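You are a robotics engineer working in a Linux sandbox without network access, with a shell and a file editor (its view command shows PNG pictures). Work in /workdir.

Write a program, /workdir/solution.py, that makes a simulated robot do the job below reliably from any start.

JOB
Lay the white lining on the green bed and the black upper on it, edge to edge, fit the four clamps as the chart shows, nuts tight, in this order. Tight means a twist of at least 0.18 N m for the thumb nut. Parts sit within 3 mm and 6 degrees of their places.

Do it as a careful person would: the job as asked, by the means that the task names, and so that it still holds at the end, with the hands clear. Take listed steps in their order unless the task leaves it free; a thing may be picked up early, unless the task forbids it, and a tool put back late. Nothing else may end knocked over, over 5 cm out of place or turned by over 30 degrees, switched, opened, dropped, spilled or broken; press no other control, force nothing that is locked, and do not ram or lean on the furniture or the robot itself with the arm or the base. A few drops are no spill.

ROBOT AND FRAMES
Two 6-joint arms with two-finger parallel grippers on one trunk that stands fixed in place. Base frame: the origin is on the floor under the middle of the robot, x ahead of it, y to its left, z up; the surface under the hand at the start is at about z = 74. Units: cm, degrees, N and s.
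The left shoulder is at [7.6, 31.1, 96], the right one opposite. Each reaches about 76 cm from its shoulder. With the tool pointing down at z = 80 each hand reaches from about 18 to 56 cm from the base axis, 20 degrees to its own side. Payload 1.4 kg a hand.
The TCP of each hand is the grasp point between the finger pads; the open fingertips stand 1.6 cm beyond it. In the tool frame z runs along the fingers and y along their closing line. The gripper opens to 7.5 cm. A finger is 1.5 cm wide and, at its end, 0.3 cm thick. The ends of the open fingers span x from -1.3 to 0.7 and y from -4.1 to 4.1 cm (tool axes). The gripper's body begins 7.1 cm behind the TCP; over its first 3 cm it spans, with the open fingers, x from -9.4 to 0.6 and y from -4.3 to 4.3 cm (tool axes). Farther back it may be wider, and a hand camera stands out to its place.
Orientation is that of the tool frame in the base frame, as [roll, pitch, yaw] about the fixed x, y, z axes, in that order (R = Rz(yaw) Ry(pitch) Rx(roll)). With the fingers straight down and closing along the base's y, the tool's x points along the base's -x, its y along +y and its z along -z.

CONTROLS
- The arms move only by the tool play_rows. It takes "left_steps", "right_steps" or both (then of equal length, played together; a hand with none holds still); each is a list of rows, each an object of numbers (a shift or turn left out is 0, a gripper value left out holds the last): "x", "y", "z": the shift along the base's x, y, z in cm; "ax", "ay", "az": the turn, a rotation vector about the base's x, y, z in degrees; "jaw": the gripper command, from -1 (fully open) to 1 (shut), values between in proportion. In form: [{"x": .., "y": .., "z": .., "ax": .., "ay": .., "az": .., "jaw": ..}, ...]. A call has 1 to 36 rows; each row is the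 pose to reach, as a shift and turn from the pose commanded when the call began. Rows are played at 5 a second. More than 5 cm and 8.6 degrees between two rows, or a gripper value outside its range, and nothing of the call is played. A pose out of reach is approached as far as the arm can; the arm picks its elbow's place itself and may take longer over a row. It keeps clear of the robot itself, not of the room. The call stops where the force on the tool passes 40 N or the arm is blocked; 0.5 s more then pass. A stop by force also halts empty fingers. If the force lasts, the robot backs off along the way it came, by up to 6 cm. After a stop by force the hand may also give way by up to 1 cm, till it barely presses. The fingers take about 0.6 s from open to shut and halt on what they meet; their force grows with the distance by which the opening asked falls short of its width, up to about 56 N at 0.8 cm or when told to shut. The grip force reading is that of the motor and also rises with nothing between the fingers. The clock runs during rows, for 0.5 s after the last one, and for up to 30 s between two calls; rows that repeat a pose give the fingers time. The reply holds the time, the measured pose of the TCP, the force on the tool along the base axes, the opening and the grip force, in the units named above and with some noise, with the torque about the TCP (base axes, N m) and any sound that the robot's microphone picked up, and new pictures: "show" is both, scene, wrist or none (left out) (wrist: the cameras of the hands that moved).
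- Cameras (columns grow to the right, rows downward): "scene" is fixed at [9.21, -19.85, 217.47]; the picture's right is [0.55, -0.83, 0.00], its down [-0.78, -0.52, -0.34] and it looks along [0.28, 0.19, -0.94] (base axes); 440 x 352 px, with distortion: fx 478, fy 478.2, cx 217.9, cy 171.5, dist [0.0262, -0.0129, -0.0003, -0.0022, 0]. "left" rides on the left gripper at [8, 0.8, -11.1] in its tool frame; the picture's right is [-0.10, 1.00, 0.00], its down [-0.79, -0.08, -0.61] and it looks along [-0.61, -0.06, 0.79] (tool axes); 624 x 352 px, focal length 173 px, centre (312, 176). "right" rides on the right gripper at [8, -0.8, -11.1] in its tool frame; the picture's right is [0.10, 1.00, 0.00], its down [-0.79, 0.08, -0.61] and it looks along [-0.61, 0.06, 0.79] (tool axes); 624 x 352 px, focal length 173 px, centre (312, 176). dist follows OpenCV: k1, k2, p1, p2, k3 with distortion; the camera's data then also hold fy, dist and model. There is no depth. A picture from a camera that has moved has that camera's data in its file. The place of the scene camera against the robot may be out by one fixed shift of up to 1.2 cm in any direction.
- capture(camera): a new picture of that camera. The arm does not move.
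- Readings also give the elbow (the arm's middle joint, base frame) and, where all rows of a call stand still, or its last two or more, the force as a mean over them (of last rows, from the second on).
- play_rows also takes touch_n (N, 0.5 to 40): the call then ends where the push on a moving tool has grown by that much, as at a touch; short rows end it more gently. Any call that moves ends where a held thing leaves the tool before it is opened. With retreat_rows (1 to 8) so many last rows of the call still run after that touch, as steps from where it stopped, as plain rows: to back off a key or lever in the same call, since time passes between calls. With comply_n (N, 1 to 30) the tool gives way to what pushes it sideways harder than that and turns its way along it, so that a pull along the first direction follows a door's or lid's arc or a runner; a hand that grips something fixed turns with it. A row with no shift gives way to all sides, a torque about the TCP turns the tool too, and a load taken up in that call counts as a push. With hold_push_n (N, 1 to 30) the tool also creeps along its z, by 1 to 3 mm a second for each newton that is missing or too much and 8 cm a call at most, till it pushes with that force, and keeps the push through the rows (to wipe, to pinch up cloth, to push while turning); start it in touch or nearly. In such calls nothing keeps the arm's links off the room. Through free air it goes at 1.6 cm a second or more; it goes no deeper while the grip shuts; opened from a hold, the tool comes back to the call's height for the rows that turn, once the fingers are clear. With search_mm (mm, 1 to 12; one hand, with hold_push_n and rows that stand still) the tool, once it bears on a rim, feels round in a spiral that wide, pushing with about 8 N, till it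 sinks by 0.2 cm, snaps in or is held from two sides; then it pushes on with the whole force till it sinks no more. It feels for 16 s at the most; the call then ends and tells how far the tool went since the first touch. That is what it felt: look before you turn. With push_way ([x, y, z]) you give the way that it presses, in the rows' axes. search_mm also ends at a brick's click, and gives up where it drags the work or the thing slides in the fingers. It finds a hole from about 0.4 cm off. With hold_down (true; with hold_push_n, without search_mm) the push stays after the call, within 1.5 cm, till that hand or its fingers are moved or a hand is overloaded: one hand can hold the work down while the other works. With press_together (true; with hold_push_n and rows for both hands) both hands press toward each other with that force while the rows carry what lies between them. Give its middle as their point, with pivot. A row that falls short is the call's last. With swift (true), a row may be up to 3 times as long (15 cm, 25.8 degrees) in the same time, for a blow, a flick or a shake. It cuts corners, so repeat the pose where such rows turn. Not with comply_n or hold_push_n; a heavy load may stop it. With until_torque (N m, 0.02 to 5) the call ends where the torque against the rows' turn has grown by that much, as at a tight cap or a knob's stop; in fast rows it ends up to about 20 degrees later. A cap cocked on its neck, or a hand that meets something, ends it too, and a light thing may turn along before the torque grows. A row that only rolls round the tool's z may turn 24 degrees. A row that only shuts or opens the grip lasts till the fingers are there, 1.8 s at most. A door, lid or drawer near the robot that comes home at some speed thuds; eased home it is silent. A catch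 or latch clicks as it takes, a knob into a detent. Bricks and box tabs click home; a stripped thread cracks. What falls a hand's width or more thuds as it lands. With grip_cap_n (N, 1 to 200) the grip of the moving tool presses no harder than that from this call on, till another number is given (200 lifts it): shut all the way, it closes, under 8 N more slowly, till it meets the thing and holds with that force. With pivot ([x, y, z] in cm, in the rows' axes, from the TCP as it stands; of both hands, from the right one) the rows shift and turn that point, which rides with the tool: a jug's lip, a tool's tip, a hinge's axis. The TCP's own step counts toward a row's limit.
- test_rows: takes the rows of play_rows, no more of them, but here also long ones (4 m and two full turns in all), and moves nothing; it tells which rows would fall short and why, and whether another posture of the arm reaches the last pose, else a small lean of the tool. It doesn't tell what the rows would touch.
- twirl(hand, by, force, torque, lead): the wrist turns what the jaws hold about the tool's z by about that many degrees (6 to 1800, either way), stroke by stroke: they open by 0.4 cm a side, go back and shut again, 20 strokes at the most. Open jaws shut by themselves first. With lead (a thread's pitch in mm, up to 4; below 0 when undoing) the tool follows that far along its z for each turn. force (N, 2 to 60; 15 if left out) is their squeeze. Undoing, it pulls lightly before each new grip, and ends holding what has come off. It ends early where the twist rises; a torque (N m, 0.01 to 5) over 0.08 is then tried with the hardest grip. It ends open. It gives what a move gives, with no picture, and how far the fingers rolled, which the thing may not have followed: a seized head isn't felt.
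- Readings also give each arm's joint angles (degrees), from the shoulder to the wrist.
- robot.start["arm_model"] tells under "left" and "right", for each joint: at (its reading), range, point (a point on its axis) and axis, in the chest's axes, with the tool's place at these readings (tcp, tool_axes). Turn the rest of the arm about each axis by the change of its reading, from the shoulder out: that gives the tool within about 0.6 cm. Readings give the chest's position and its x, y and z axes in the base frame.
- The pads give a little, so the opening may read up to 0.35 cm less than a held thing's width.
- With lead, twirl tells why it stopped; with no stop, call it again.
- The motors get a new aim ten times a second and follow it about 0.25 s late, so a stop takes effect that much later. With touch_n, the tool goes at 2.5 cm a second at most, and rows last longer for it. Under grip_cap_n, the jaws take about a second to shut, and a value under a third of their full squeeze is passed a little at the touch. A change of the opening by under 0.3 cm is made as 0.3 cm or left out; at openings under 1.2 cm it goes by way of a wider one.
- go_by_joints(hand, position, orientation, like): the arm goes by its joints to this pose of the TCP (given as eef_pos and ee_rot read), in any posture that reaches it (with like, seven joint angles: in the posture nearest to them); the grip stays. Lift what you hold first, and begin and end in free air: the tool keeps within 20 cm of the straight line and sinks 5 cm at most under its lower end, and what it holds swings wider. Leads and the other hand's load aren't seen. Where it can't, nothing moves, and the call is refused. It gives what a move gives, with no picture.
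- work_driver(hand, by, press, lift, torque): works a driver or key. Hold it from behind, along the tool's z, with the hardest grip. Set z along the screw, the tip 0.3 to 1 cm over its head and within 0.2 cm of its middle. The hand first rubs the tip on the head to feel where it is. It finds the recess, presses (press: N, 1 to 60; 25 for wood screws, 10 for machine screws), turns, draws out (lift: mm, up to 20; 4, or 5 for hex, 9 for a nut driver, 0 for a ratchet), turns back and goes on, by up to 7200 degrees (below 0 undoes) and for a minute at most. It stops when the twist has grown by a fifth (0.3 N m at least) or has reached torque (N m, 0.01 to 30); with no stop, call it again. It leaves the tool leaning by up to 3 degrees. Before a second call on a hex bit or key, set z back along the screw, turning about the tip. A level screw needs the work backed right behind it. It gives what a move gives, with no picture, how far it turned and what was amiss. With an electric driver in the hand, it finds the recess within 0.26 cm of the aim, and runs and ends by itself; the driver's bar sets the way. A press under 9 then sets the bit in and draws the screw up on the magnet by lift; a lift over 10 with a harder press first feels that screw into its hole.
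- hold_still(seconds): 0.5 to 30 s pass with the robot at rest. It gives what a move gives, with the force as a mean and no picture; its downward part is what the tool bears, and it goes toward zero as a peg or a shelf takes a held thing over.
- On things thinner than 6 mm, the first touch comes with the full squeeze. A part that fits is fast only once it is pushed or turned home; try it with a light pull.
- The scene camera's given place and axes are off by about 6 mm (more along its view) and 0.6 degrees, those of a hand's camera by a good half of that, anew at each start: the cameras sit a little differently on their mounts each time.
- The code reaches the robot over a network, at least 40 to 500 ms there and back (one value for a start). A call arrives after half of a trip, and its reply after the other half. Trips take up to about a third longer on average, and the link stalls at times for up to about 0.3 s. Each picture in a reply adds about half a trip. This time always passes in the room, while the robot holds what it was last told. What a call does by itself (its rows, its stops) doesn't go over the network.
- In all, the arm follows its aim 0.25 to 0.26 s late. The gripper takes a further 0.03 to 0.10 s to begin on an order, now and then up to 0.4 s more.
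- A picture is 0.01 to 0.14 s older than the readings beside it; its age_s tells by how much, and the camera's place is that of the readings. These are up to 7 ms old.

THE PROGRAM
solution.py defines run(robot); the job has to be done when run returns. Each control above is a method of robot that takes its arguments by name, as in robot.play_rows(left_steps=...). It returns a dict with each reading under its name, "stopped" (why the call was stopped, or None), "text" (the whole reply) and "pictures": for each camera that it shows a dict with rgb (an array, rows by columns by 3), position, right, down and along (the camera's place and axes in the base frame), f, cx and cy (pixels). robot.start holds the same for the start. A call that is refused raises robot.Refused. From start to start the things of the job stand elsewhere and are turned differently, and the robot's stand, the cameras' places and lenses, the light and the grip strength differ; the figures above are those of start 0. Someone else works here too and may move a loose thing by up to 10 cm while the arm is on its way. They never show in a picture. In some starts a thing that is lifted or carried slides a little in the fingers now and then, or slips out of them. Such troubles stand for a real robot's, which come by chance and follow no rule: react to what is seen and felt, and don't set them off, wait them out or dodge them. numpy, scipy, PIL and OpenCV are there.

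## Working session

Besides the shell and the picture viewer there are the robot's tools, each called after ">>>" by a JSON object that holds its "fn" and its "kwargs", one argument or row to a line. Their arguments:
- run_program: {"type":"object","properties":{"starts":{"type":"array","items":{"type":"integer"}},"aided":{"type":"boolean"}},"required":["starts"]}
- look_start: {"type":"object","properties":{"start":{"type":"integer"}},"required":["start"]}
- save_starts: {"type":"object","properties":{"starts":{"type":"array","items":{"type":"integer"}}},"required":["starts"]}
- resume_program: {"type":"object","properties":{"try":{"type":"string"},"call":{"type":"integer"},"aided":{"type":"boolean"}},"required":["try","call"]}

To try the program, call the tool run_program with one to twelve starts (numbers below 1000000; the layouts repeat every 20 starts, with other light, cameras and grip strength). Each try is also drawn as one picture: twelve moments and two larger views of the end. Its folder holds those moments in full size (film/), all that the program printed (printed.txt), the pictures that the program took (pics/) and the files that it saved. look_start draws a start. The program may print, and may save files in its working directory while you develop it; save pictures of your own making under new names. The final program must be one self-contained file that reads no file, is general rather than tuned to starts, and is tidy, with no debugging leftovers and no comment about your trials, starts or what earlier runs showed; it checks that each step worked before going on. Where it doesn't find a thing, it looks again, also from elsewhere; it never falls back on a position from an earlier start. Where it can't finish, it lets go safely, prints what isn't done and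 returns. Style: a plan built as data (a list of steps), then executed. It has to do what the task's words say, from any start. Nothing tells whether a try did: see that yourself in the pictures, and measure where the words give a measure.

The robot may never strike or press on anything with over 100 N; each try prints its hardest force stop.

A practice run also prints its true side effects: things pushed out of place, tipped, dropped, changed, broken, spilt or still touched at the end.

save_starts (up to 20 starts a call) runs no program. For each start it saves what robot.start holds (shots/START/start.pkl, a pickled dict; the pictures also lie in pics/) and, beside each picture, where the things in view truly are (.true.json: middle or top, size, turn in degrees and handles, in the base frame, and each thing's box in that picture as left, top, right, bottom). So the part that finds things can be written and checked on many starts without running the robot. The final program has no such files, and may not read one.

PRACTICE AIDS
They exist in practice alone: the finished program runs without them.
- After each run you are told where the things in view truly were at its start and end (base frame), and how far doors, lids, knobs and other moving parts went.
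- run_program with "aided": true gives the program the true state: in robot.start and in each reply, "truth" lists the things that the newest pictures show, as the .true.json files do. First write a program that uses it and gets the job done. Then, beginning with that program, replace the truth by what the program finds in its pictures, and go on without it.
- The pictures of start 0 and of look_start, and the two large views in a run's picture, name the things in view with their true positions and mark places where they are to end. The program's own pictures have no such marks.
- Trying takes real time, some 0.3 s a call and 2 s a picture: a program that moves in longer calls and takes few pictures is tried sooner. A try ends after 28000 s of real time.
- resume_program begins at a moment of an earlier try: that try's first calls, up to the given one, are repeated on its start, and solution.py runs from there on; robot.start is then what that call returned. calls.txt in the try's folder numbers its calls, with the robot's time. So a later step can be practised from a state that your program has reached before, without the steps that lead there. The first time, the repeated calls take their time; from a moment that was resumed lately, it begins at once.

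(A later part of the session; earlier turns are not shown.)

```bash
cd /workdir; cat src/75_fitter.py; cat src/90_plan.py
```

```text
# ---------------------------------------------------------------- fitting a clamp or a nut

MOVES, SEARCHES, OFFERS, TAPS, STROKES = 24, 6, 6, 8, 45
FULL_GRIP = 200
RUNNING_GAP, FREE_GAP = NUT.width - 0.55, NUT.width + 1.5
TIGHT = 0.18


def likeliest_spot(misses, reach):
    """Where best to aim beside a stud as it is seen, given the spots that were not in its reach."""
    spots = np.moveaxis(np.mgrid[-0.8:0.81:0.04, -0.8:0.81:0.04], 0, -1)
    chance = (1 + (spots ** 2).sum(-1) / 0.3 ** 2) ** -3
    for miss in misses:
        chance *= 1 - 0.75 * np.exp(-(np.linalg.norm(spots - miss, axis=-1) / reach) ** 4)
    return spots.reshape(-1, 2)[ndimage.gaussian_filter(chance, 3).argmax()]


class Fitter:
    """Takes a clamp or a nut off the table and fits it on one stud."""

    kind = None

    def __init__(self, bench, index):
        self.bench, self.rig, self.index = bench, bench.rig, index
        self.planner = Planner(bench, self.kind, index)
        self.arm = self.grasp = self.held = None
        self.misses = {arm: [] for arm in bench.arms}
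        self.drifts = []

    @property
    def holds(self):
        return abs(self.arm.gap - self.grasp.width) < 0.45

    @property
    def frame(self):
        """The frame of the held part, at its foot."""
        return self.arm.tool @ self.held

    @property
    def height(self):
        return self.frame[2, 3]

    def recognise(self, view, position):
        """The loose part at this position, with what the view adds to it; None if it is gone."""
        self.bench.notice(view)
        return next((part for part in self.bench.loose
                     if part.kind is self.kind and part.is_at(position, 2.5)), None)

    def find_again(self, move):
        """Goes over the part and looks. Its frame for the grasp, or None if it isn't as planned."""
        arm, part, frame = self.arm, move.part, move.frame
        for height in (HOVER,) if part.sure else (10, HOVER):
            tool = frame @ self.grasp.before
            back = arm.outward(tool[:3, 3]) * (HOVER - height) / 2
            self.bench.travel(arm, arm.eased(shifted(tool, height * UP + back)),
                              gap=self.grasp.gap, show="wrist")
            view = self.bench.look(arm)
            part = self.recognise(view, frame[:3, 3])
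            if part is None or not part.sure and height == HOVER:
                self.bench.forget(frame[:3, 3])
                return None
            seen = fit_part(view, self.kind, part.frame, flat_spread(1, 0.2), (6, 4, 3, 2))
            step = difference(seen.frame, frame) * [1, 1, 1, 0, 0, self.kind is CLAMP]
            frame = nudged(frame, step)
            if (abs(step[5]) > 25 * DEG or seen.match < 0.5 and height == HOVER
                    or not self.planner.allows(arm, self.grasp, frame, part)):
                return None
        self.bench.loose.remove(part)
        return arm.tool @ inverse(view.tool) @ frame

    def see_held(self, view):
        """The held part's pose in the tool frame as the view shows it; None if it is askew."""
        world, view.camera = view.camera, self.grasp.tool @ view.mount
        frame = self.fit_held(view) if self.holds else None
        view.camera = world
        return None if frame is None else inverse(self.grasp.tool) @ frame

    def take(self, move):
        """Picks the part up, fingertips on the floor, so that its height in the hand is known."""
        self.arm, self.grasp = arm, grasp = move.arm, move.grasp
        frame = self.find_again(move)
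        if frame is None:
            return False
        tool = frame @ grasp.before
        self.rig.go(arm, shifted(tool, HOVER * UP), shifted(tool, 2.1 * UP), stride=1.5)
        self.rig.trim(arm, shifted(tool, 2.1 * UP), within=0.15, tries=2)
        self.rig.press(arm, tool, 1.5, stride=0.9)
        self.rig.stay(arm, hold=1, gap=0, grip_cap_n=FULL_GRIP,
                      show="wrist" if move.rest is None else "none")
        if not self.holds:
            self.let_go(grasp.gap)
            self.look_round()
            return False
        self.held = self.see_held(self.rig.view(arm)) if move.rest is None else None
        self.bench.held[arm] = self.kind, inverse(grasp.tool)
        self.rig.go(arm, shifted(tool, HOVER * UP), stride=1.5)
        return True

    def let_go(self, gap):
        self.bench.held.pop(self.arm, None)
        self.rig.relax(self.arm, gap=gap)
        tool = self.arm.tool
        self.rig.go(self.arm, shifted(tool, 2 * UP), self.arm.eased(shifted(tool, HOVER * UP)),
                    stride=1.2, show="wrist")

    def look_round(self):
        self.bench.notice(self.bench.look(self.arm))

    def set_down(self, rest):
        tool = rest @ self.grasp.tool
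        self.bench.travel(self.arm, shifted(tool, HOVER * UP))
        if self.holds:
            self.rig.press(self.arm, tool, 1.0, stride=0.9)
            self.let_go(self.grasp.gap)
            self.bench.loose.append(Part(self.kind, rest))
            self.look_round()

    def rake(self, part):
        """Draws a part that no grasp reaches nearer, under the fingertips. Tells if it tried."""
        self.arm = arm = min(self.bench.arms, key=lambda arm: arm.radius(part.position))
        tool, outward = self.planner.raking(arm, part), arm.outward(part.position)
        if tool is None:
            return False
        self.bench.travel(arm, arm.eased(shifted(tool, 7 * UP - 3 * outward)), gap=0, show="wrist")
        view = self.bench.look(arm)
        seen = self.recognise(view, part.position)
        if seen is None or not seen.sure:
            self.bench.forget(part.position)
            return True
        tool = self.planner.raking(arm, seen)
        if tool is not None:
            tool = arm.tool @ inverse(view.tool) @ tool
            self.rig.go(arm, shifted(tool, 2.5 * UP), shifted(tool, UP), stride=1.5)
            self.rig.press(arm, tool, 1.5)
            self.rig.play({arm: between(arm.aim, shifted(arm.aim, -RAKE * outward), 0.7)})
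            self.rig.relax(arm)
            self.rig.go(arm, *(shifted(arm.tool, z * UP) for z in (2, 7)), stride=2, show="wrist")
            self.bench.loose.remove(seen)
            self.look_round()
        return True

    def offer(self, yaw):
        """Holds the part just over its stud. Gives its frame on the stud; None if it has slid."""
        arm = self.arm
        top = flat_pose([*self.bench.seat(self.index, 0)[:2, 3], yaw], STUD_TOP_Z)
        tool = shifted(top, 0.6 * UP) @ inverse(self.held)
        if np.linalg.norm(difference(tool, arm.tool)[:2]) > 2:
            self.bench.travel(arm, shifted(tool, 1.4 * UP))
        else:
            self.rig.go(arm, shifted(arm.tool, (STUD_TOP_Z + 2 - self.height) * UP),
                        shifted(tool, 1.4 * UP), stride=1.2)
        self.rig.go(arm, tool, stride=0.5, hold=2, show="wrist")
        view = self.rig.view(arm)
        held = self.see_held(view)
        if held is None or np.linalg.norm(difference(held, self.held)[:3]) > 0.2:
            return None
        view.hide(apply(held, self.kind.corners), view.mount)
        self.bench.look(arm, view)
        return arm.tool @ inverse(view.tool) @ top

    def tap(self, top, spot):
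        """Sets the part down at this spot beside the stud's top as seen; gives where it landed."""
        aim = spot - np.sum(self.drifts, 0) / (len(self.drifts) + 1)
        self.rig.tap(self.arm, shifted(top, [*aim, 0]), self.held)
        landed = difference(self.frame, top)[:2]
        self.drifts.append(landed - aim)
        return landed

    def lower(self, z, force):
        """Lowers the part straight down to this height, and tells whether it got there."""
        self.rig.press(self.arm, shifted(self.arm.tool, (z - self.height) * UP), force, 0.4)
        return self.height < z + 0.3

    def twist(self, axis, angle, stride=7 * DEG, **options):
        """Turns the held part about the upright through this point, aiming for its height."""
        yaws = place_of(self.frame)[2] + np.linspace(0, angle, 2 + int(abs(angle) / stride))[1:]
        tools = [flat_pose([*axis[:2], yaw], axis[2]) @ inverse(self.held) for yaw in yaws]
        return self.rig.go(self.arm, *tools, pressing=True, **options)

    def carry_out(self, move):
        """Makes one move; tells whether the part is on its stud after it."""
        self.drifts = []
        taken = self.take(move)
        if taken and self.held is not None and self.mount():
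            return True
        if not taken or move.rest is None:
            self.planner.note_failure(move)
        if taken and self.holds:
            self.set_down(self.planner.best_rest(self.arm, self.grasp)
                          if move.rest is None else move.rest)
        return False

    def recover(self, trouble):
        """Gets the hand free after a move that it couldn't finish."""
        print("Trying another way, as %s." % trouble)
        if self.arm in self.bench.held and self.holds:
            self.set_down(self.planner.best_rest(self.arm, self.grasp))

    def run(self):
        searches = 0
        for _ in range(MOVES):
            move = self.planner.best_move()
            try:
                if move is not None and self.carry_out(move):
                    self.bench.fitted.append((self.kind, self.index))
                    return
                parts = [part for part in self.bench.loose if part.kind is self.kind]
                if move is None and not any(self.rake(part) for part in parts):
                    if searches == SEARCHES:
                        break
                    self.bench.search(searches)
                    searches += 1
            except Trouble as trouble:
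                if move is not None:
                    self.planner.note_failure(move)
                self.recover(trouble)
            if self.bench.held.pop(self.arm, None):
                print("A %s has slipped out of the fingers." % self.kind.name)
                self.bench.search(1)
        raise Trouble("no %s can be brought onto this stud" % self.kind.name)


class ClampFitter(Fitter):
    """Sets a clamp over its stud and its pin, down onto the plate."""

    kind = CLAMP

    def fit_held(self, view):
        spread = np.array([0.7, 0.1, 0.01, 0, 0, 2 * DEG])
        part = max((fit_part(view, CLAMP, pose([x, 0, 0]), spread, (6, 4, 3, 2, 2))
                    for x in (0, -0.5, 0.5)), key=lambda part: part.match)
        return part.frame if part.match > 0.55 else None

    def find_stud(self, top):
        """Taps round the stud's top till the clamp sinks over it."""
        for _ in range(TAPS):
            landed = self.tap(top, likeliest_spot(self.misses[self.arm], 0.15))
            if self.height < top[2, 3] - 0.15:
                if self.lower(top[2, 3] - 0.75, 1.5):
                    return True
                top = shifted(top, (self.height - top[2, 3]) * UP)
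            self.misses[self.arm].append(landed)
        return False

    def find_pin(self, top):
        """Lowers the clamp on its stud, turning it to and fro if it comes down on the pin."""
        axis = self.frame[:3, 3]
        for angle in np.array([0, 2, -2, 4, -4, 7, -7]) * DEG:
            if angle:
                self.twist([*axis[:2], self.height - 0.3], angle - difference(self.frame, top)[5])
            if np.hypot(*difference(self.frame, top)[:2]) > 0.8:
                return False
            if self.lower(PLATE_Z, 3):
                return True
        return False

    def mount(self):
        for _ in range(OFFERS):
            top = self.offer(place_of(self.bench.seat(self.index, 0))[2])
            if top is None:
                return False
            if self.find_stud(top) and self.find_pin(top):
                self.let_go(CLAMP.width + 1.5)
                return True
            self.rig.relax(self.arm)
        return False


class NutFitter(Fitter):
    """Starts a nut on its stud, runs it down stroke by stroke, and tightens it."""

    kind = NUT
    first = last = axis = None

    def fit_held(self, view):
        """Finds the nut's far rim; the jaws centre it sideways."""
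        shifts, rim = np.outer(np.arange(-1, 1.01, 0.02), [1, 0, 0]), circle(1, 72)[np.r_[-8:9]]
        inner, outer = (view.sample(view.channels["brass"], view.project(
            shifts[:, None] + at_height(radius * rim, 1.34))[0]) for radius in (1.08, 1.32))
        contrast = (inner - outer).mean(1)
        return pose(shifts[contrast.argmax()]) if contrast.max() > 3 else None

    def start(self):
        """Turns the nut onto the thread, till a light pull doesn't lift it."""
        for _ in range(OFFERS):
            top = self.offer(self.first)
            if top is None:
                return False
            spot = likeliest_spot(self.misses[self.arm], 0.25)
            for attempt in range(TAPS):
                landed = self.tap(top, spot)
                if np.linalg.norm(landed - spot) < 0.12 + 0.015 * attempt:
                    break
            self.axis = top[:3, 3] + [*landed, 0]
            self.twist(self.axis - 0.7 * UP, max(self.last - self.first, -110 * DEG))
            before = self.height
            self.rig.go(self.arm, shifted(self.arm.tool, 1.1 * UP), stride=0.5, pressing=True,
                        hold=2)
            if self.holds and self.height < before + 0.5:
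                return True
            self.misses[self.arm].append(landed)
        return False

    def swing(self, yaw, gap, **options):
        """Sets the fingers to this gap, and swings the hand round the stud to this yaw."""
        arm, middle = self.arm, (self.first + self.last) / 2
        now = middle + wrapped(place_of(self.frame)[2] - middle)
        yaws = np.linspace(now, yaw, 2 + int(abs(yaw - now) / (20 * DEG)))[1:]
        tools = [flat_pose([*self.axis[:2], part], self.axis[2]) @ inverse(self.held)
                 for part in yaws]
        aims, runs = self.rig.route(arm, tools, 3.5, swift=True)
        arrived = self.rig.play({arm: [arm.aim] + aims}, gap=gap, swift=True, **options)
        if arrived and gap > NUT.width:
            arm.infer_aim(runs)
        return arrived

    def tighten(self):
        """Turns the nut on in small steps with the full grip; tells whether it got tight."""
        self.swing(min(self.first, (self.first + self.last) / 2 + 50 * DEG), FREE_GAP)
        self.rig.stay(self.arm, hold=1, gap=0)
        firm = 0
        for _ in range(int(min(self.first - self.last, 110 * DEG) / (7 * DEG))):
            self.twist(self.axis, -6 * DEG, hold=2)
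            firm += self.arm.moment[2] > 1.8 * TIGHT
            if self.arm.moment[2] > 2.7 * TIGHT or firm == 5:
                return True
        return False

    def mount(self):
        self.first, self.last, _ = self.planner.stroke(self.arm, self.grasp.tool)
        if not self.start():
            return False
        self.bench.held.pop(self.arm)
        self.rig.relax(self.arm)
        for _ in range(STROKES):
            self.swing(self.first, FREE_GAP)
            ran = self.swing(self.last, RUNNING_GAP, until_torque=0.2)
            if not ran or self.arm.moment[2] > 1.5 * TIGHT:
                self.rig.relax(self.arm)
                if self.tighten():
                    self.let_go(FREE_GAP)
                    return True
        self.let_go(FREE_GAP)
        raise Trouble("a nut doesn't get tight")


# ---------------------------------------------------------------- the plan

SEAT_NAMES = ("toe left", "toe right", "heel left", "heel right")
SEAT_ORDER = (2, 3, 0, 1)


def lay(bench, cloth):
    Layer(bench, cloth).run()


def fit_on_stud(bench, fitter, index):
    fitter(bench, index).run()


PLAN = [
    ("find the pallet", Bench.find_pallet),
    ("find the chart", Bench.find_chart),
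    *(("calibrate the %s arm" % side, Bench.calibrate, side) for side in SIDES),
    *(("lay the %s" % cloth.name, lay, cloth) for cloth in (LINING, UPPER)),
    ("find the clamps and nuts", Bench.search, 0),
    *(("fit the %s %s" % (SEAT_NAMES[index], fitter.kind.name), fit_on_stud, fitter, index)
      for fitter in (ClampFitter, NutFitter) for index in SEAT_ORDER),
    ("take the hands clear", Bench.stand_clear),
]


def run(robot):
    bench = Bench(Rig(robot))
    for number, (name, action, *arguments) in enumerate(PLAN):
        try:
            action(bench, *arguments)
        except (Trouble, robot.Refused) as trouble:
            print("Giving up, as %s." % trouble)
            print("Not done: %s." % "; ".join(step[0] for step in PLAN[number:]))
            bench.stand_clear()
            return
        print("Done: %s." % name)
```

```bash
cd /workdir; cat src/10_geometry.py src/20_arm.py
```

```text
"""Loads a stitching pallet: lining, upper, four finger clamps, four thumb nuts.

The arms read their own pose wrongly by degrees, so each arm is calibrated as it works, from
what its hand camera sees of the pallet and of its own fingers. Lengths are in cm and angles in
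radians, except where a name says otherwise. A pose is a 4 x 4 matrix; a place is (x, y, yaw).
"""
import re

import cv2
import numpy as np
from scipy import ndimage, spatial

DEG = np.pi / 180
UP = np.array([0.0, 0.0, 1.0])
SIDES = ("left", "right")


# ---------------------------------------------------------------- geometry

def turn(vector):
    return cv2.Rodrigues(np.asarray(vector, float))[0]


def turn_vector(rotation):
    return cv2.Rodrigues(np.ascontiguousarray(rotation))[0].ravel()


def pose(position, rotation=np.eye(3)):
    result = np.eye(4)
    result[:3, :3] = rotation
    result[:3, 3] = position
    return result


def inverse(frame):
    return pose(-frame[:3, :3].T @ frame[:3, 3], frame[:3, :3].T)


def apply(frame, points):
    return np.asarray(points, float) @ frame[:3, :3].T + frame[:3, 3]


def nudged(frame, step):
    """The frame shifted by step[:3] and turned about its own origin by step[3:], in world axes."""
    return pose(frame[:3, 3] + step[:3], turn(step[3:]) @ frame[:3, :3])


def shifted(frame, shift):
    return pose(frame[:3, 3] + shift, frame[:3, :3])


def difference(goal, frame):
    """The step for which nudged(frame, step) is the goal."""
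    return np.r_[goal[:3, 3] - frame[:3, 3], turn_vector(goal[:3, :3] @ frame[:3, :3].T)]


def flat_pose(place, z):
    return pose([place[0], place[1], z], turn([0, 0, place[2]]))


def place_of(frame):
    return np.array([frame[0, 3], frame[1, 3], np.arctan2(frame[1, 0], frame[0, 0])])


def tool_pose(position, yaw, pitch=0.0, roll=0.0):
    """Fingers down, the hand camera looking toward yaw; pitch swings the tips that way too."""
    rotation = turn([0, 0, yaw]) @ turn([0, -pitch, 0]) @ turn([roll, 0, 0])
    return pose(position, rotation @ np.diag([-1.0, 1.0, -1.0]))


def yaw_of(tool):
    return np.arctan2(-tool[0, 1], tool[1, 1])


def wrapped(angle):
    return (angle + np.pi) % (2 * np.pi) - np.pi


def unit(vectors):
    return vectors / np.maximum(np.linalg.norm(vectors, axis=-1, keepdims=True), 1e-9)


def cross(a, b):
    return np.stack([a[..., 1] * b[..., 2] - a[..., 2] * b[..., 1],
                     a[..., 2] * b[..., 0] - a[..., 0] * b[..., 2],
                     a[..., 0] * b[..., 1] - a[..., 1] * b[..., 0]], -1)


def at_height(points, z):
    return np.column_stack([points, np.full(len(points), z)])


def mirrored(half):
    """A closed polygon, counterclockwise, from its half on the +y side given from -x on."""
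    half = np.array(half, float)
    other = half * [1, -1]
    return np.vstack([other, half[::-1][half[::-1, 1] > 0]])


def circle(radius, count=24):
    angles = np.arange(count) * 2 * np.pi / count
    return radius * np.column_stack([np.cos(angles), np.sin(angles)])


def prism(polygon, low, high):
    return np.vstack([at_height(polygon, low), at_height(polygon, high)])


def along_edges(polygon, spacing, corner_gap=0.0):
    """Evenly spaced points on a closed polygon with their tangents, but none at sharp corners."""
    polygon = np.asarray(polygon, float)
    sides = np.roll(polygon, -1, 0) - polygon
    ends = np.r_[0, np.cumsum(np.linalg.norm(sides, axis=1))]
    count = max(int(ends[-1] / spacing), 4)
    runs = (np.arange(count) + 0.5) * ends[-1] / count
    index = np.searchsorted(ends, runs) - 1
    tangents = unit(sides)
    points = polygon[index] + tangents[index] * (runs - ends[index])[:, None]
    keep = np.ones(count, bool)
    for corner in polygon[(tangents * np.roll(tangents, 1, 0)).sum(1) < 0.7]:
        keep &= np.linalg.norm(points - corner, axis=1) >= corner_gap
    return points[keep], tangents[index][keep]


def depth_inside(polygon, points):
    """Signed distance of each point from the polygon's outline, positive inside."""
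    contour = np.asarray(polygon, np.float32)
    return np.array([cv2.pointPolygonTest(contour, (float(p[0]), float(p[1])), True)
                     for p in points])


# ---------------------------------------------------------------- shapes of the things

TABLE_Z = 74.0
PLATE_Z = TABLE_Z + 0.77
BED_Z = TABLE_Z + 1.1
STUD_TOP_Z = PLATE_Z + 2.3

# In the pallet's frame, x from the toe to the heel. A cloth in its place has the same frame.
PLATE = mirrored([(-12.12, 15.13), (11.77, 15.13)])
BED = mirrored([
    (-10.10, 0.00), (-10.06, 1.28), (-9.93, 2.54), (-9.62, 3.77), (-9.33, 4.33), (-9.02, 4.89),
    (-8.60, 5.37), (-8.16, 5.83), (-7.14, 6.59), (-6.02, 7.21), (-4.83, 7.69), (-3.60, 8.08),
    (-1.75, 8.64), (0.13, 9.06), (2.64, 9.63), (5.78, 10.35), (9.54, 11.22), (10.02, 8.55),
    (10.48, 5.93), (10.71, 4.64), (10.74, 3.32)])
CLOTH = mirrored([
    (-9.87, 0.00), (-9.84, 1.25), (-9.72, 2.49), (-9.45, 3.71), (-9.19, 4.29), (-8.85, 4.82),
    (-8.44, 5.31), (-7.98, 5.74), (-6.95, 6.48), (-5.84, 7.08), (-4.66, 7.54), (-3.46, 7.91),
    (-1.66, 8.45), (0.17, 8.86), (2.61, 9.38), (5.65, 10.06), (9.31, 10.91), (9.65, 8.94),
    (10.05, 6.75), (10.36, 5.45), (10.50, 4.55), (10.45, 3.66), (10.22, 2.83), (9.86, 2.08),
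    (9.37, 1.41), (8.70, 0.94), (7.95, 0.58), (7.12, 0.38), (6.24, 0.36), (4.93, 0.56),
    (3.65, 0.93), (2.37, 1.36), (1.48, 1.59), (1.00, 1.61), (0.53, 1.52), (0.11, 1.26),
    (-0.18, 0.88), (-0.36, 0.45), (-0.41, 0.00)])
# Each seat is the place of a clamp: its stud, and the way that its nose points.
SEATS = [(x, side * y, -side * yaw * DEG)
         for x, y, yaw in ((-8.75, 8.0, 52.2), (3.1, 11.3, 79.0)) for side in (1, -1)]
PIN_BEHIND_STUD = 2.2
BRACKETS = mirrored([(-1.2, 17.5), (1.6, 17.5)])

# One finger's silhouette as its camera sees it: x and z in the tool frame, y from the pad.
FINGER = np.array([(-4.656, 0.202, -3.255), (-0.580, -0.020, 1.370), (0.565, 0.056, 1.689),
                   (0.703, 0.265, 1.543), (0.717, 0.736, -1.177), (0.735, 2.396, -5.205)])
TIP = 1.6
FINGERTIPS = pose([0.3, 0, TIP])
FULL_GAP = 7.5


def hand_points(gap):
    """Points all over the hand's outside, in the tool frame, closer together at the fingers."""
    finger = np.array([(0.7, 2.7, -5.4), (0.7, 0.75, -1.2), (0.7, 0.3, 1.65), (-0.6, 0.3, 1.5),
                       (-4.7, 1.3, -3.3), (-9.6, 2.7, -5.4)]) + [0, gap / 2, 0]
    edges = [np.linspace(*finger[k:k + 2], count) for k, count in enumerate((2, 4, 3, 7, 3))]
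    body = [(-9.4, 4.6, -7), (0.6, 4.6, -7), (-9, 4.6, -12), (-12.5, 4, -15.5), (-12.5, 4, -22),
            (10.3, 1.8, -12.3), (8.8, 1.8, -10.8), (9.6, 0, -11.5), (5, 2, -9)]
    half = np.vstack(edges + [body])
    return np.vstack([half, half * [1, -1, 1]])


class Kind:
    """The shape of a clamp or a nut: convex solids on z = 0, round the hole for the stud."""

    def __init__(self, name, solids, holes, width, channel):
        self.name, self.solids, self.width, self.channel = name, solids, width, channel
        self.corners = np.vstack(solids)
        self.height = self.corners[:, 2].max()
        self.half_length = self.corners[:, 0].max()
        self.holes = at_height(holes, self.height)


class Cloth:
    """A layer of the shoe, with the channels that show it on the table and on the bed.

    It takes one of the pushes to pinch it up. Let go, it springs a little toward the heel.
    The lining can still be slid into place then, but the upper only together with it.
    Each stroke that smooths it is given by its x, the fingers' gap and how far they spread.
    """

    def __init__(self, name, thickness, on_table, on_bed, pushes, spring, allowed_miss, strokes):
        self.name, self.thickness, self.on_table, self.on_bed = name, thickness, on_table, on_bed
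        self.pushes, self.spring, self.allowed_miss = pushes, spring, allowed_miss
        self.strokes = strokes


LINING = Cloth("lining", 0.2, "warm", "pale", (6, 7, 8), 0.35, 0.5,
               [(-4.5, 6.2, 1.3), (-6.5, 6.5, 1.0), (-8.3, 5.5, 1.0)])
UPPER = Cloth("upper", 0.3, "dark", "dark", (9, 8, 10), 0.05, 0.11, [(-7.5, 6.5, 1.0)])
CLAMP = Kind("clamp", [prism(mirrored([(-3.2, 1.1), (1.2, 1.1)]), 0, 1.6),
                       prism(mirrored([(-3.2, 1.1), (1.2, 1.1), (3.0, 0.68)]), 0.83, 1.6)],
             [(0, 0), (-PIN_BEHIND_STUD, 0)], 2.2, "red")
NUT = Kind("nut", [np.vstack([prism(circle(1.26), 0.12, 1.28), prism(circle(1.14), 0, 1.4)])],
           [(0, 0)], 2.5, "brass")
# The chart stands behind the pallet and leans back; its frame is at the middle of its foot.
CHART_HALF_WIDTH, CHART_DEPTH, CHART_LEAN = 21.0, 19.3, 30 * DEG
CHART_FACE = np.array([np.sin(CHART_LEAN), 0, np.cos(CHART_LEAN)])
CHART = np.array([point + [0, y, 0] for y in (-CHART_HALF_WIDTH, CHART_HALF_WIDTH)
                  for point in (np.zeros(3), 30.6 * CHART_FACE, np.array([CHART_DEPTH, 0, 0]))])


# ---------------------------------------------------------------- arms

JOINTS = [0, 1, 3, 4, 5, 6]
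FRICTION_LAG = np.array([0.22, 0.92, 0.50, 0.48, 0.48, 0.38]) * DEG
LAG_SCATTER = 0.18 * DEG
JOINT_STIFFNESS = np.array([8000.0] * 3 + [1000.0] * 3)
SHOULDER_STIFFNESS = 5000.0
TRUNK = np.array([17.1, 44.0, 86.0])
SHOULDER_RADIUS, SHOULDER_TOP = 7.8, 104.0
# Errors of an arm: joint zeros, place and turn of its base and of its camera, play, sag.
ZERO, BASE, MOUNT, PLAY, SAG = (slice(0, 6), slice(6, 12), slice(12, 18), slice(18, 24),
                                slice(24, 27))
ERROR_SPREAD = np.r_[np.array([2.0, 0.8, 0.8, 3.0, 3.0, 3.0]) * DEG,
                     [3.5, 3.5, 1.2], np.array([0.7, 0.7, 4.0]) * DEG,
                     [0.3] * 3, [0.35 * DEG] * 3, [0.08 * DEG] * 6, [0.3 * DEG] * 3]
USUAL_ERRORS = np.r_[np.zeros(18), np.array([-0.12, -0.04, 0, -0.03, -0.08, -0.03]) * DEG,
                     np.zeros(3)]


def read_tool(reply, side):
    roll, pitch, yaw = np.array(reply[side + "_ee_rot"]) * DEG
    rotation = turn([0, 0, yaw]) @ turn([0, pitch, 0]) @ turn([roll, 0, 0])
    return pose(reply[side + "_eef_pos"], rotation)


def nearest_rotation(columns):
    left, _, right = np.linalg.svd(np.column_stack(columns))
    return left @ right


def read_camera(picture):
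    axes = nearest_rotation([picture["right"], picture["down"], picture["along"]])
    return pose(picture["position"], axes)


class Arm:
    """One arm's kinematics, both as its motors read them and as the pictures show them to be."""

    def __init__(self, start, side):
        model = start["arm_model"][side]
        chest = pose(start["chest position"], nearest_rotation(start["chest axes"]))
        self.side = side
        self.sign = 1 if side == "left" else -1
        self.reference = np.array(model["at"])[JOINTS] * DEG
        self.limits = np.array(model["range"])[JOINTS] * DEG
        self.points = apply(chest, np.array(model["point"])[JOINTS])
        self.axes = unit(np.array(model["axis"])[JOINTS] @ chest[:3, :3].T)
        self.reference_tool = chest @ pose(model["tcp"], nearest_rotation(model["tool_axes"]))
        self.mount = inverse(read_tool(start, side)) @ read_camera(start["pictures"][side])
        self.measure_links()
        self.errors = USUAL_ERRORS.copy()
        self.covariance = np.diag(ERROR_SPREAD ** 2)
        self.sightings = []
        self.finger_sightings = []
        self.lose_aim(start)

    def measure_links(self):
        """The links of the upright arm, as height + 1j * reach, and the TCP from the wrist."""
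        tool, points, _ = self.chain(np.array([0, 0, 0, 0, 90, 0]) * DEG)
        wrist = np.r_[points[5, :2], points[4, 2]]
        steps = np.diff(np.vstack([points[:4], wrist]), axis=0)
        self.links = steps[:, 2] + 1j * steps[:, 0]
        self.wrist_to_tcp = -apply(inverse(tool), wrist)

    def read(self, reply):
        self.read_pose = read_tool(reply, self.side)
        joints = np.array(reply[self.side + "_joint angles"])[JOINTS] * DEG
        self.joints = self.solve(self.read_pose, joints, self.chain)[0]
        self.set_aim(self.aim)
        self.gap = reply[self.side + "_finger_gap"]
        self.grip = reply[self.side + "_grip_force"]
        self.force = np.array(reply.get(self.side + "_mean force")
                              or reply[self.side + "_contact_force"])
        self.moment = np.array(reply[self.side + "_moment"])

    def lose_aim(self, reply, likely=None):
        """The robot has set the commanded pose itself, somewhere near the pose that is read."""
        self.aim = read_tool(reply, self.side)
        if likely is not None and np.linalg.norm(difference(likely, self.aim)[:3]) < 2:
            self.aim = likely
        self.aim_doubt = np.full(6, (0.5 * DEG) ** 2)
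        self.read(reply)

    def give(self, force):
        """How far below what it touches the hand has to aim, here, to press with this force."""
        return force * self.radius(self.aim[:3, 3]) ** 2 / SHOULDER_STIFFNESS

    def follow_push(self, force):
        """The robot has lowered the commanded pose till the tool presses with this force."""
        below = self.read_pose[2, 3] - self.aim[2, 3]
        self.set_aim(shifted(self.aim, UP * (below - self.give(force + 3))))
        self.aim_doubt = np.maximum(self.aim_doubt, (1.0 * DEG) ** 2)

    def set_aim(self, aim):
        self.aim = aim
        self.lag = self.solve(aim, self.joints, self.chain)[0] - self.joints
        self.play = np.clip(self.lag / (0.5 * self.friction(self.joints)), -1, 1)

    def infer_aim(self, runs):
        """After these last runs through free air, the joints trail the aim by their friction."""
        gain = (np.abs(runs) > DEG) * self.aim_doubt / (self.aim_doubt + LAG_SCATTER ** 2)
        lag = self.lag + gain * (np.sign(runs) * self.friction(self.joints) - self.lag)
        self.aim_doubt = (1 - gain) * self.aim_doubt + (0.04 * DEG) ** 2
        self.set_aim(self.chain(self.joints + lag)[0])

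    def margin(self, joints):
        """How far the joints are from the nearest end of their ranges."""
        return np.minimum(joints - self.limits[:, 0], self.limits[:, 1] - joints).min(-1)

    def chain(self, joints):
        """The tool's pose as the motors would read it, with each joint's point and axis."""
        rotation, shift = np.eye(3), np.zeros(3)
        points, axes = np.empty((6, 3)), np.empty((6, 3))
        for k, (point, axis) in enumerate(zip(self.points, self.axes)):
            points[k], axes[k] = rotation @ point + shift, rotation @ axis
            rotation = rotation @ turn(axis * (joints[k] - self.reference[k]))
            shift = points[k] - rotation @ point
        return pose(shift, rotation) @ self.reference_tool, points, axes

    def sag_loads(self, joints):
        """About how far out the weights lie from the three pitch joints, less the usual."""
        upper = np.sin(joints[1])
        fore = np.sin(joints[1] + joints[2])
        hand = np.sin(joints[1] + joints[2] + joints[3])
        return np.array([upper + 0.7 * fore + 0.3 * hand - 1.1, fore + 0.4 * hand - 0.8, hand])

    def friction(self, joints):
        """By how much each joint trails its aim as it slides; the shoulder's load adds to it."""
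        return FRICTION_LAG * [1, max(1 + self.sag_loads(joints)[0] / 1.1, 0.3), 1, 1, 1, 1]

    def true_chain(self, joints, play=np.zeros(6)):
        true_joints = joints + self.errors[ZERO] + self.errors[PLAY] * play
        true_joints[1:4] += self.errors[SAG] * self.sag_loads(joints)
        tool, points, axes = self.chain(true_joints)
        base = self.base
        return base @ tool, apply(base, points), axes @ base[:3, :3].T

    @property
    def base(self):
        foot = pose(self.points[0])
        return nudged(foot, self.errors[BASE]) @ inverse(foot)

    @property
    def tool(self):
        return self.true_chain(self.joints, self.play)[0]

    @property
    def true_mount(self):
        return nudged(self.mount, self.errors[MOUNT])

    def solve(self, goal, joints, chain=None):
        """The joint readings for a pose of the tool, and whether they reach it."""
        chain = chain or self.true_chain
        joints = joints.copy()
        scale = np.array([1, 1, 1, 20, 20, 20.0])
        for _ in range(30):
            tool, points, axes = chain(joints)
            miss = difference(goal, tool) * scale
            if np.abs(miss).max() < 2e-3:
                return joints, True
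            slopes = np.hstack([cross(axes, tool[:3, 3] - points), axes]) * scale
            step = np.linalg.solve(slopes @ slopes.T + 0.05 * np.eye(6), slopes @ miss)
            joints += step * min(1.0, 0.4 / np.abs(step).max())
        return joints, False

    def bearing(self, position):
        """The direction from the shoulder to this position."""
        return np.arctan2(position[1] - self.points[0, 1], position[0] - self.points[0, 0])

    def outward(self, position):
        return unit((position - self.points[0]) * [1, 1, 0])

    def radius(self, position):
        return np.hypot(*(position[:2] - self.points[0, :2]))

    def postures(self, tools):
        """Joint readings for any number of poses, without play and sag; nan where too far."""
        tools = inverse(self.base) @ tools
        across, along = tools[..., :3, 0], tools[..., :3, 2]
        wrist = tools[..., :3, 3] - tools[..., :3, :3] @ self.wrist_to_tcp - self.points[0]
        outward = unit(wrist * [1, 1, 0])
        hinge = cross(UP, outward)
        pitch = np.arctan2((along * outward).sum(-1), along[..., 2]) % (2 * np.pi)
        shoulder, upper, fore, link = self.links
        reach = (wrist[..., 2] + 1j * (wrist * outward).sum(-1)
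                 - shoulder - link * np.exp(1j * pitch))
        cosine = (abs(reach) ** 2 - abs(upper) ** 2 - abs(fore) ** 2) / abs(2 * upper * fore)
        elbow = np.arccos(np.clip(cosine, -1, 1)) - np.angle(fore)
        lift = np.angle(reach / (upper + fore * np.exp(1j * elbow)))
        unrolled = np.cos(pitch)[..., None] * outward - np.sin(pitch)[..., None] * UP
        roll = np.arctan2((cross(unrolled, across) * along).sum(-1), (unrolled * across).sum(-1))
        joints = [-self.sign * np.arctan2(outward[..., 1], outward[..., 0]), lift, elbow,
                  pitch - lift - elbow, np.arccos(-self.sign * (along * hinge).sum(-1)),
                  -self.sign * roll]
        joints = np.stack(joints, -1) - self.errors[ZERO]
        return np.where(cosine[..., None] < 0.985, joints, np.nan)

    def reaches(self, tools, gap=4.5, spare=3 * DEG):
        """Which of the poses lie within the joints' ranges and keep the hand off the robot."""
        joints = self.postures(tools).reshape(-1, 6)
        good = self.margin(joints) > spare
        hand = np.tile(apply(self.reference_tool, hand_points(gap)), (good.sum(), 1, 1))
        for k in range(5, -1, -1):
            angles = (joints[good, k] - self.reference[k])[:, None, None]
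            arms = hand - self.points[k]
            across = cross(self.axes[k], arms)
            hand += np.sin(angles) * across + (1 - np.cos(angles)) * cross(self.axes[k], across)
        beside = np.linalg.norm((hand - self.points[0])[..., :2], axis=-1) > SHOULDER_RADIUS
        good[good] = ((np.abs(hand) > TRUNK).any(2)
                      & (beside | (hand[..., 2] > SHOULDER_TOP))).all(1)
        return good.reshape(tools.shape[:-2])

    def strain(self, tools):
        """0 for easy poses, more near a straight elbow or a joint's end; inf out of reach."""
        joints = self.postures(tools)
        strain = (np.clip(2 - joints[..., 2] / (35 * DEG), 0, 1)
                  + np.clip(1.4 - self.margin(joints) / (9 * DEG), 0, 1))
        return np.where(self.reaches(tools), strain, np.inf)

    def leaned(self, tool, angle):
        """The pose with its fingers swung away from the shoulder."""
        bearing = self.bearing(tool[:3, 3])
        return nudged(tool, angle * np.array([0, 0, 0, np.sin(bearing), -np.cos(bearing), 0]))

    def eased(self, tool):
        """The pose, leaned as far as the arm needs to reach it."""
        for angle in np.arange(0, 61, 5) * DEG:
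            if self.reaches(self.leaned(tool, angle)):
                return self.leaned(tool, angle)
        raise Trouble("the %s arm can't reach %s" % (self.side, tool[:3, 3].round()))

    def camera_model(self, joints, play):
        """The camera's pose, its slopes by the errors, and the scatter that they don't explain."""
        tool, points, axes = self.true_chain(joints, play)
        camera = tool @ self.true_mount
        by_joint = np.hstack([cross(axes, camera[:3, 3] - points), axes]).T
        slopes = np.zeros((6, len(self.errors)))
        slopes[:, ZERO] = by_joint
        slopes[:, BASE] = np.eye(6)
        slopes[:3, 9:12] = cross(np.eye(3), camera[:3, 3] - points[0]).T
        slopes[:, MOUNT] = np.kron(np.eye(2), tool[:3, :3])
        slopes[:, PLAY] = by_joint * play
        slopes[:, SAG] = by_joint[:, 1:4] * self.sag_loads(joints)
        scatter = (by_joint @ by_joint.T * (0.08 * DEG) ** 2
                   + np.diag([0.02 ** 2] * 3 + [(0.04 * DEG) ** 2] * 3))
        return camera, slopes, scatter

    def expected_camera(self):
        camera, slopes, scatter = self.camera_model(self.joints, self.play)
        return camera, slopes @ self.covariance @ slopes.T + scatter

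    def calibrate(self):
        """Finds the errors that best explain all sightings of the pallet and of the fingers."""
        for _ in range(4):
            normal = np.diag(ERROR_SPREAD ** -2.0)
            pull = normal @ (USUAL_ERRORS - self.errors)
            for mount, weight in self.finger_sightings:
                normal[MOUNT, MOUNT] += weight
                pull[MOUNT] += weight @ difference(mount, self.true_mount)
            for joints, play, seen, information in self.sightings:
                camera, slopes, scatter = self.camera_model(joints, play)
                weight = information @ np.linalg.inv(np.eye(6) + scatter @ information)
                miss = difference(seen, camera)
                if len(self.sightings) > 4:
                    weight = weight / (1 + miss @ weight @ miss / 30)
                normal += slopes.T @ weight @ slopes
                pull += slopes.T @ weight @ miss
            self.covariance = np.linalg.inv(normal)
            self.errors = self.errors + self.covariance @ pull
```

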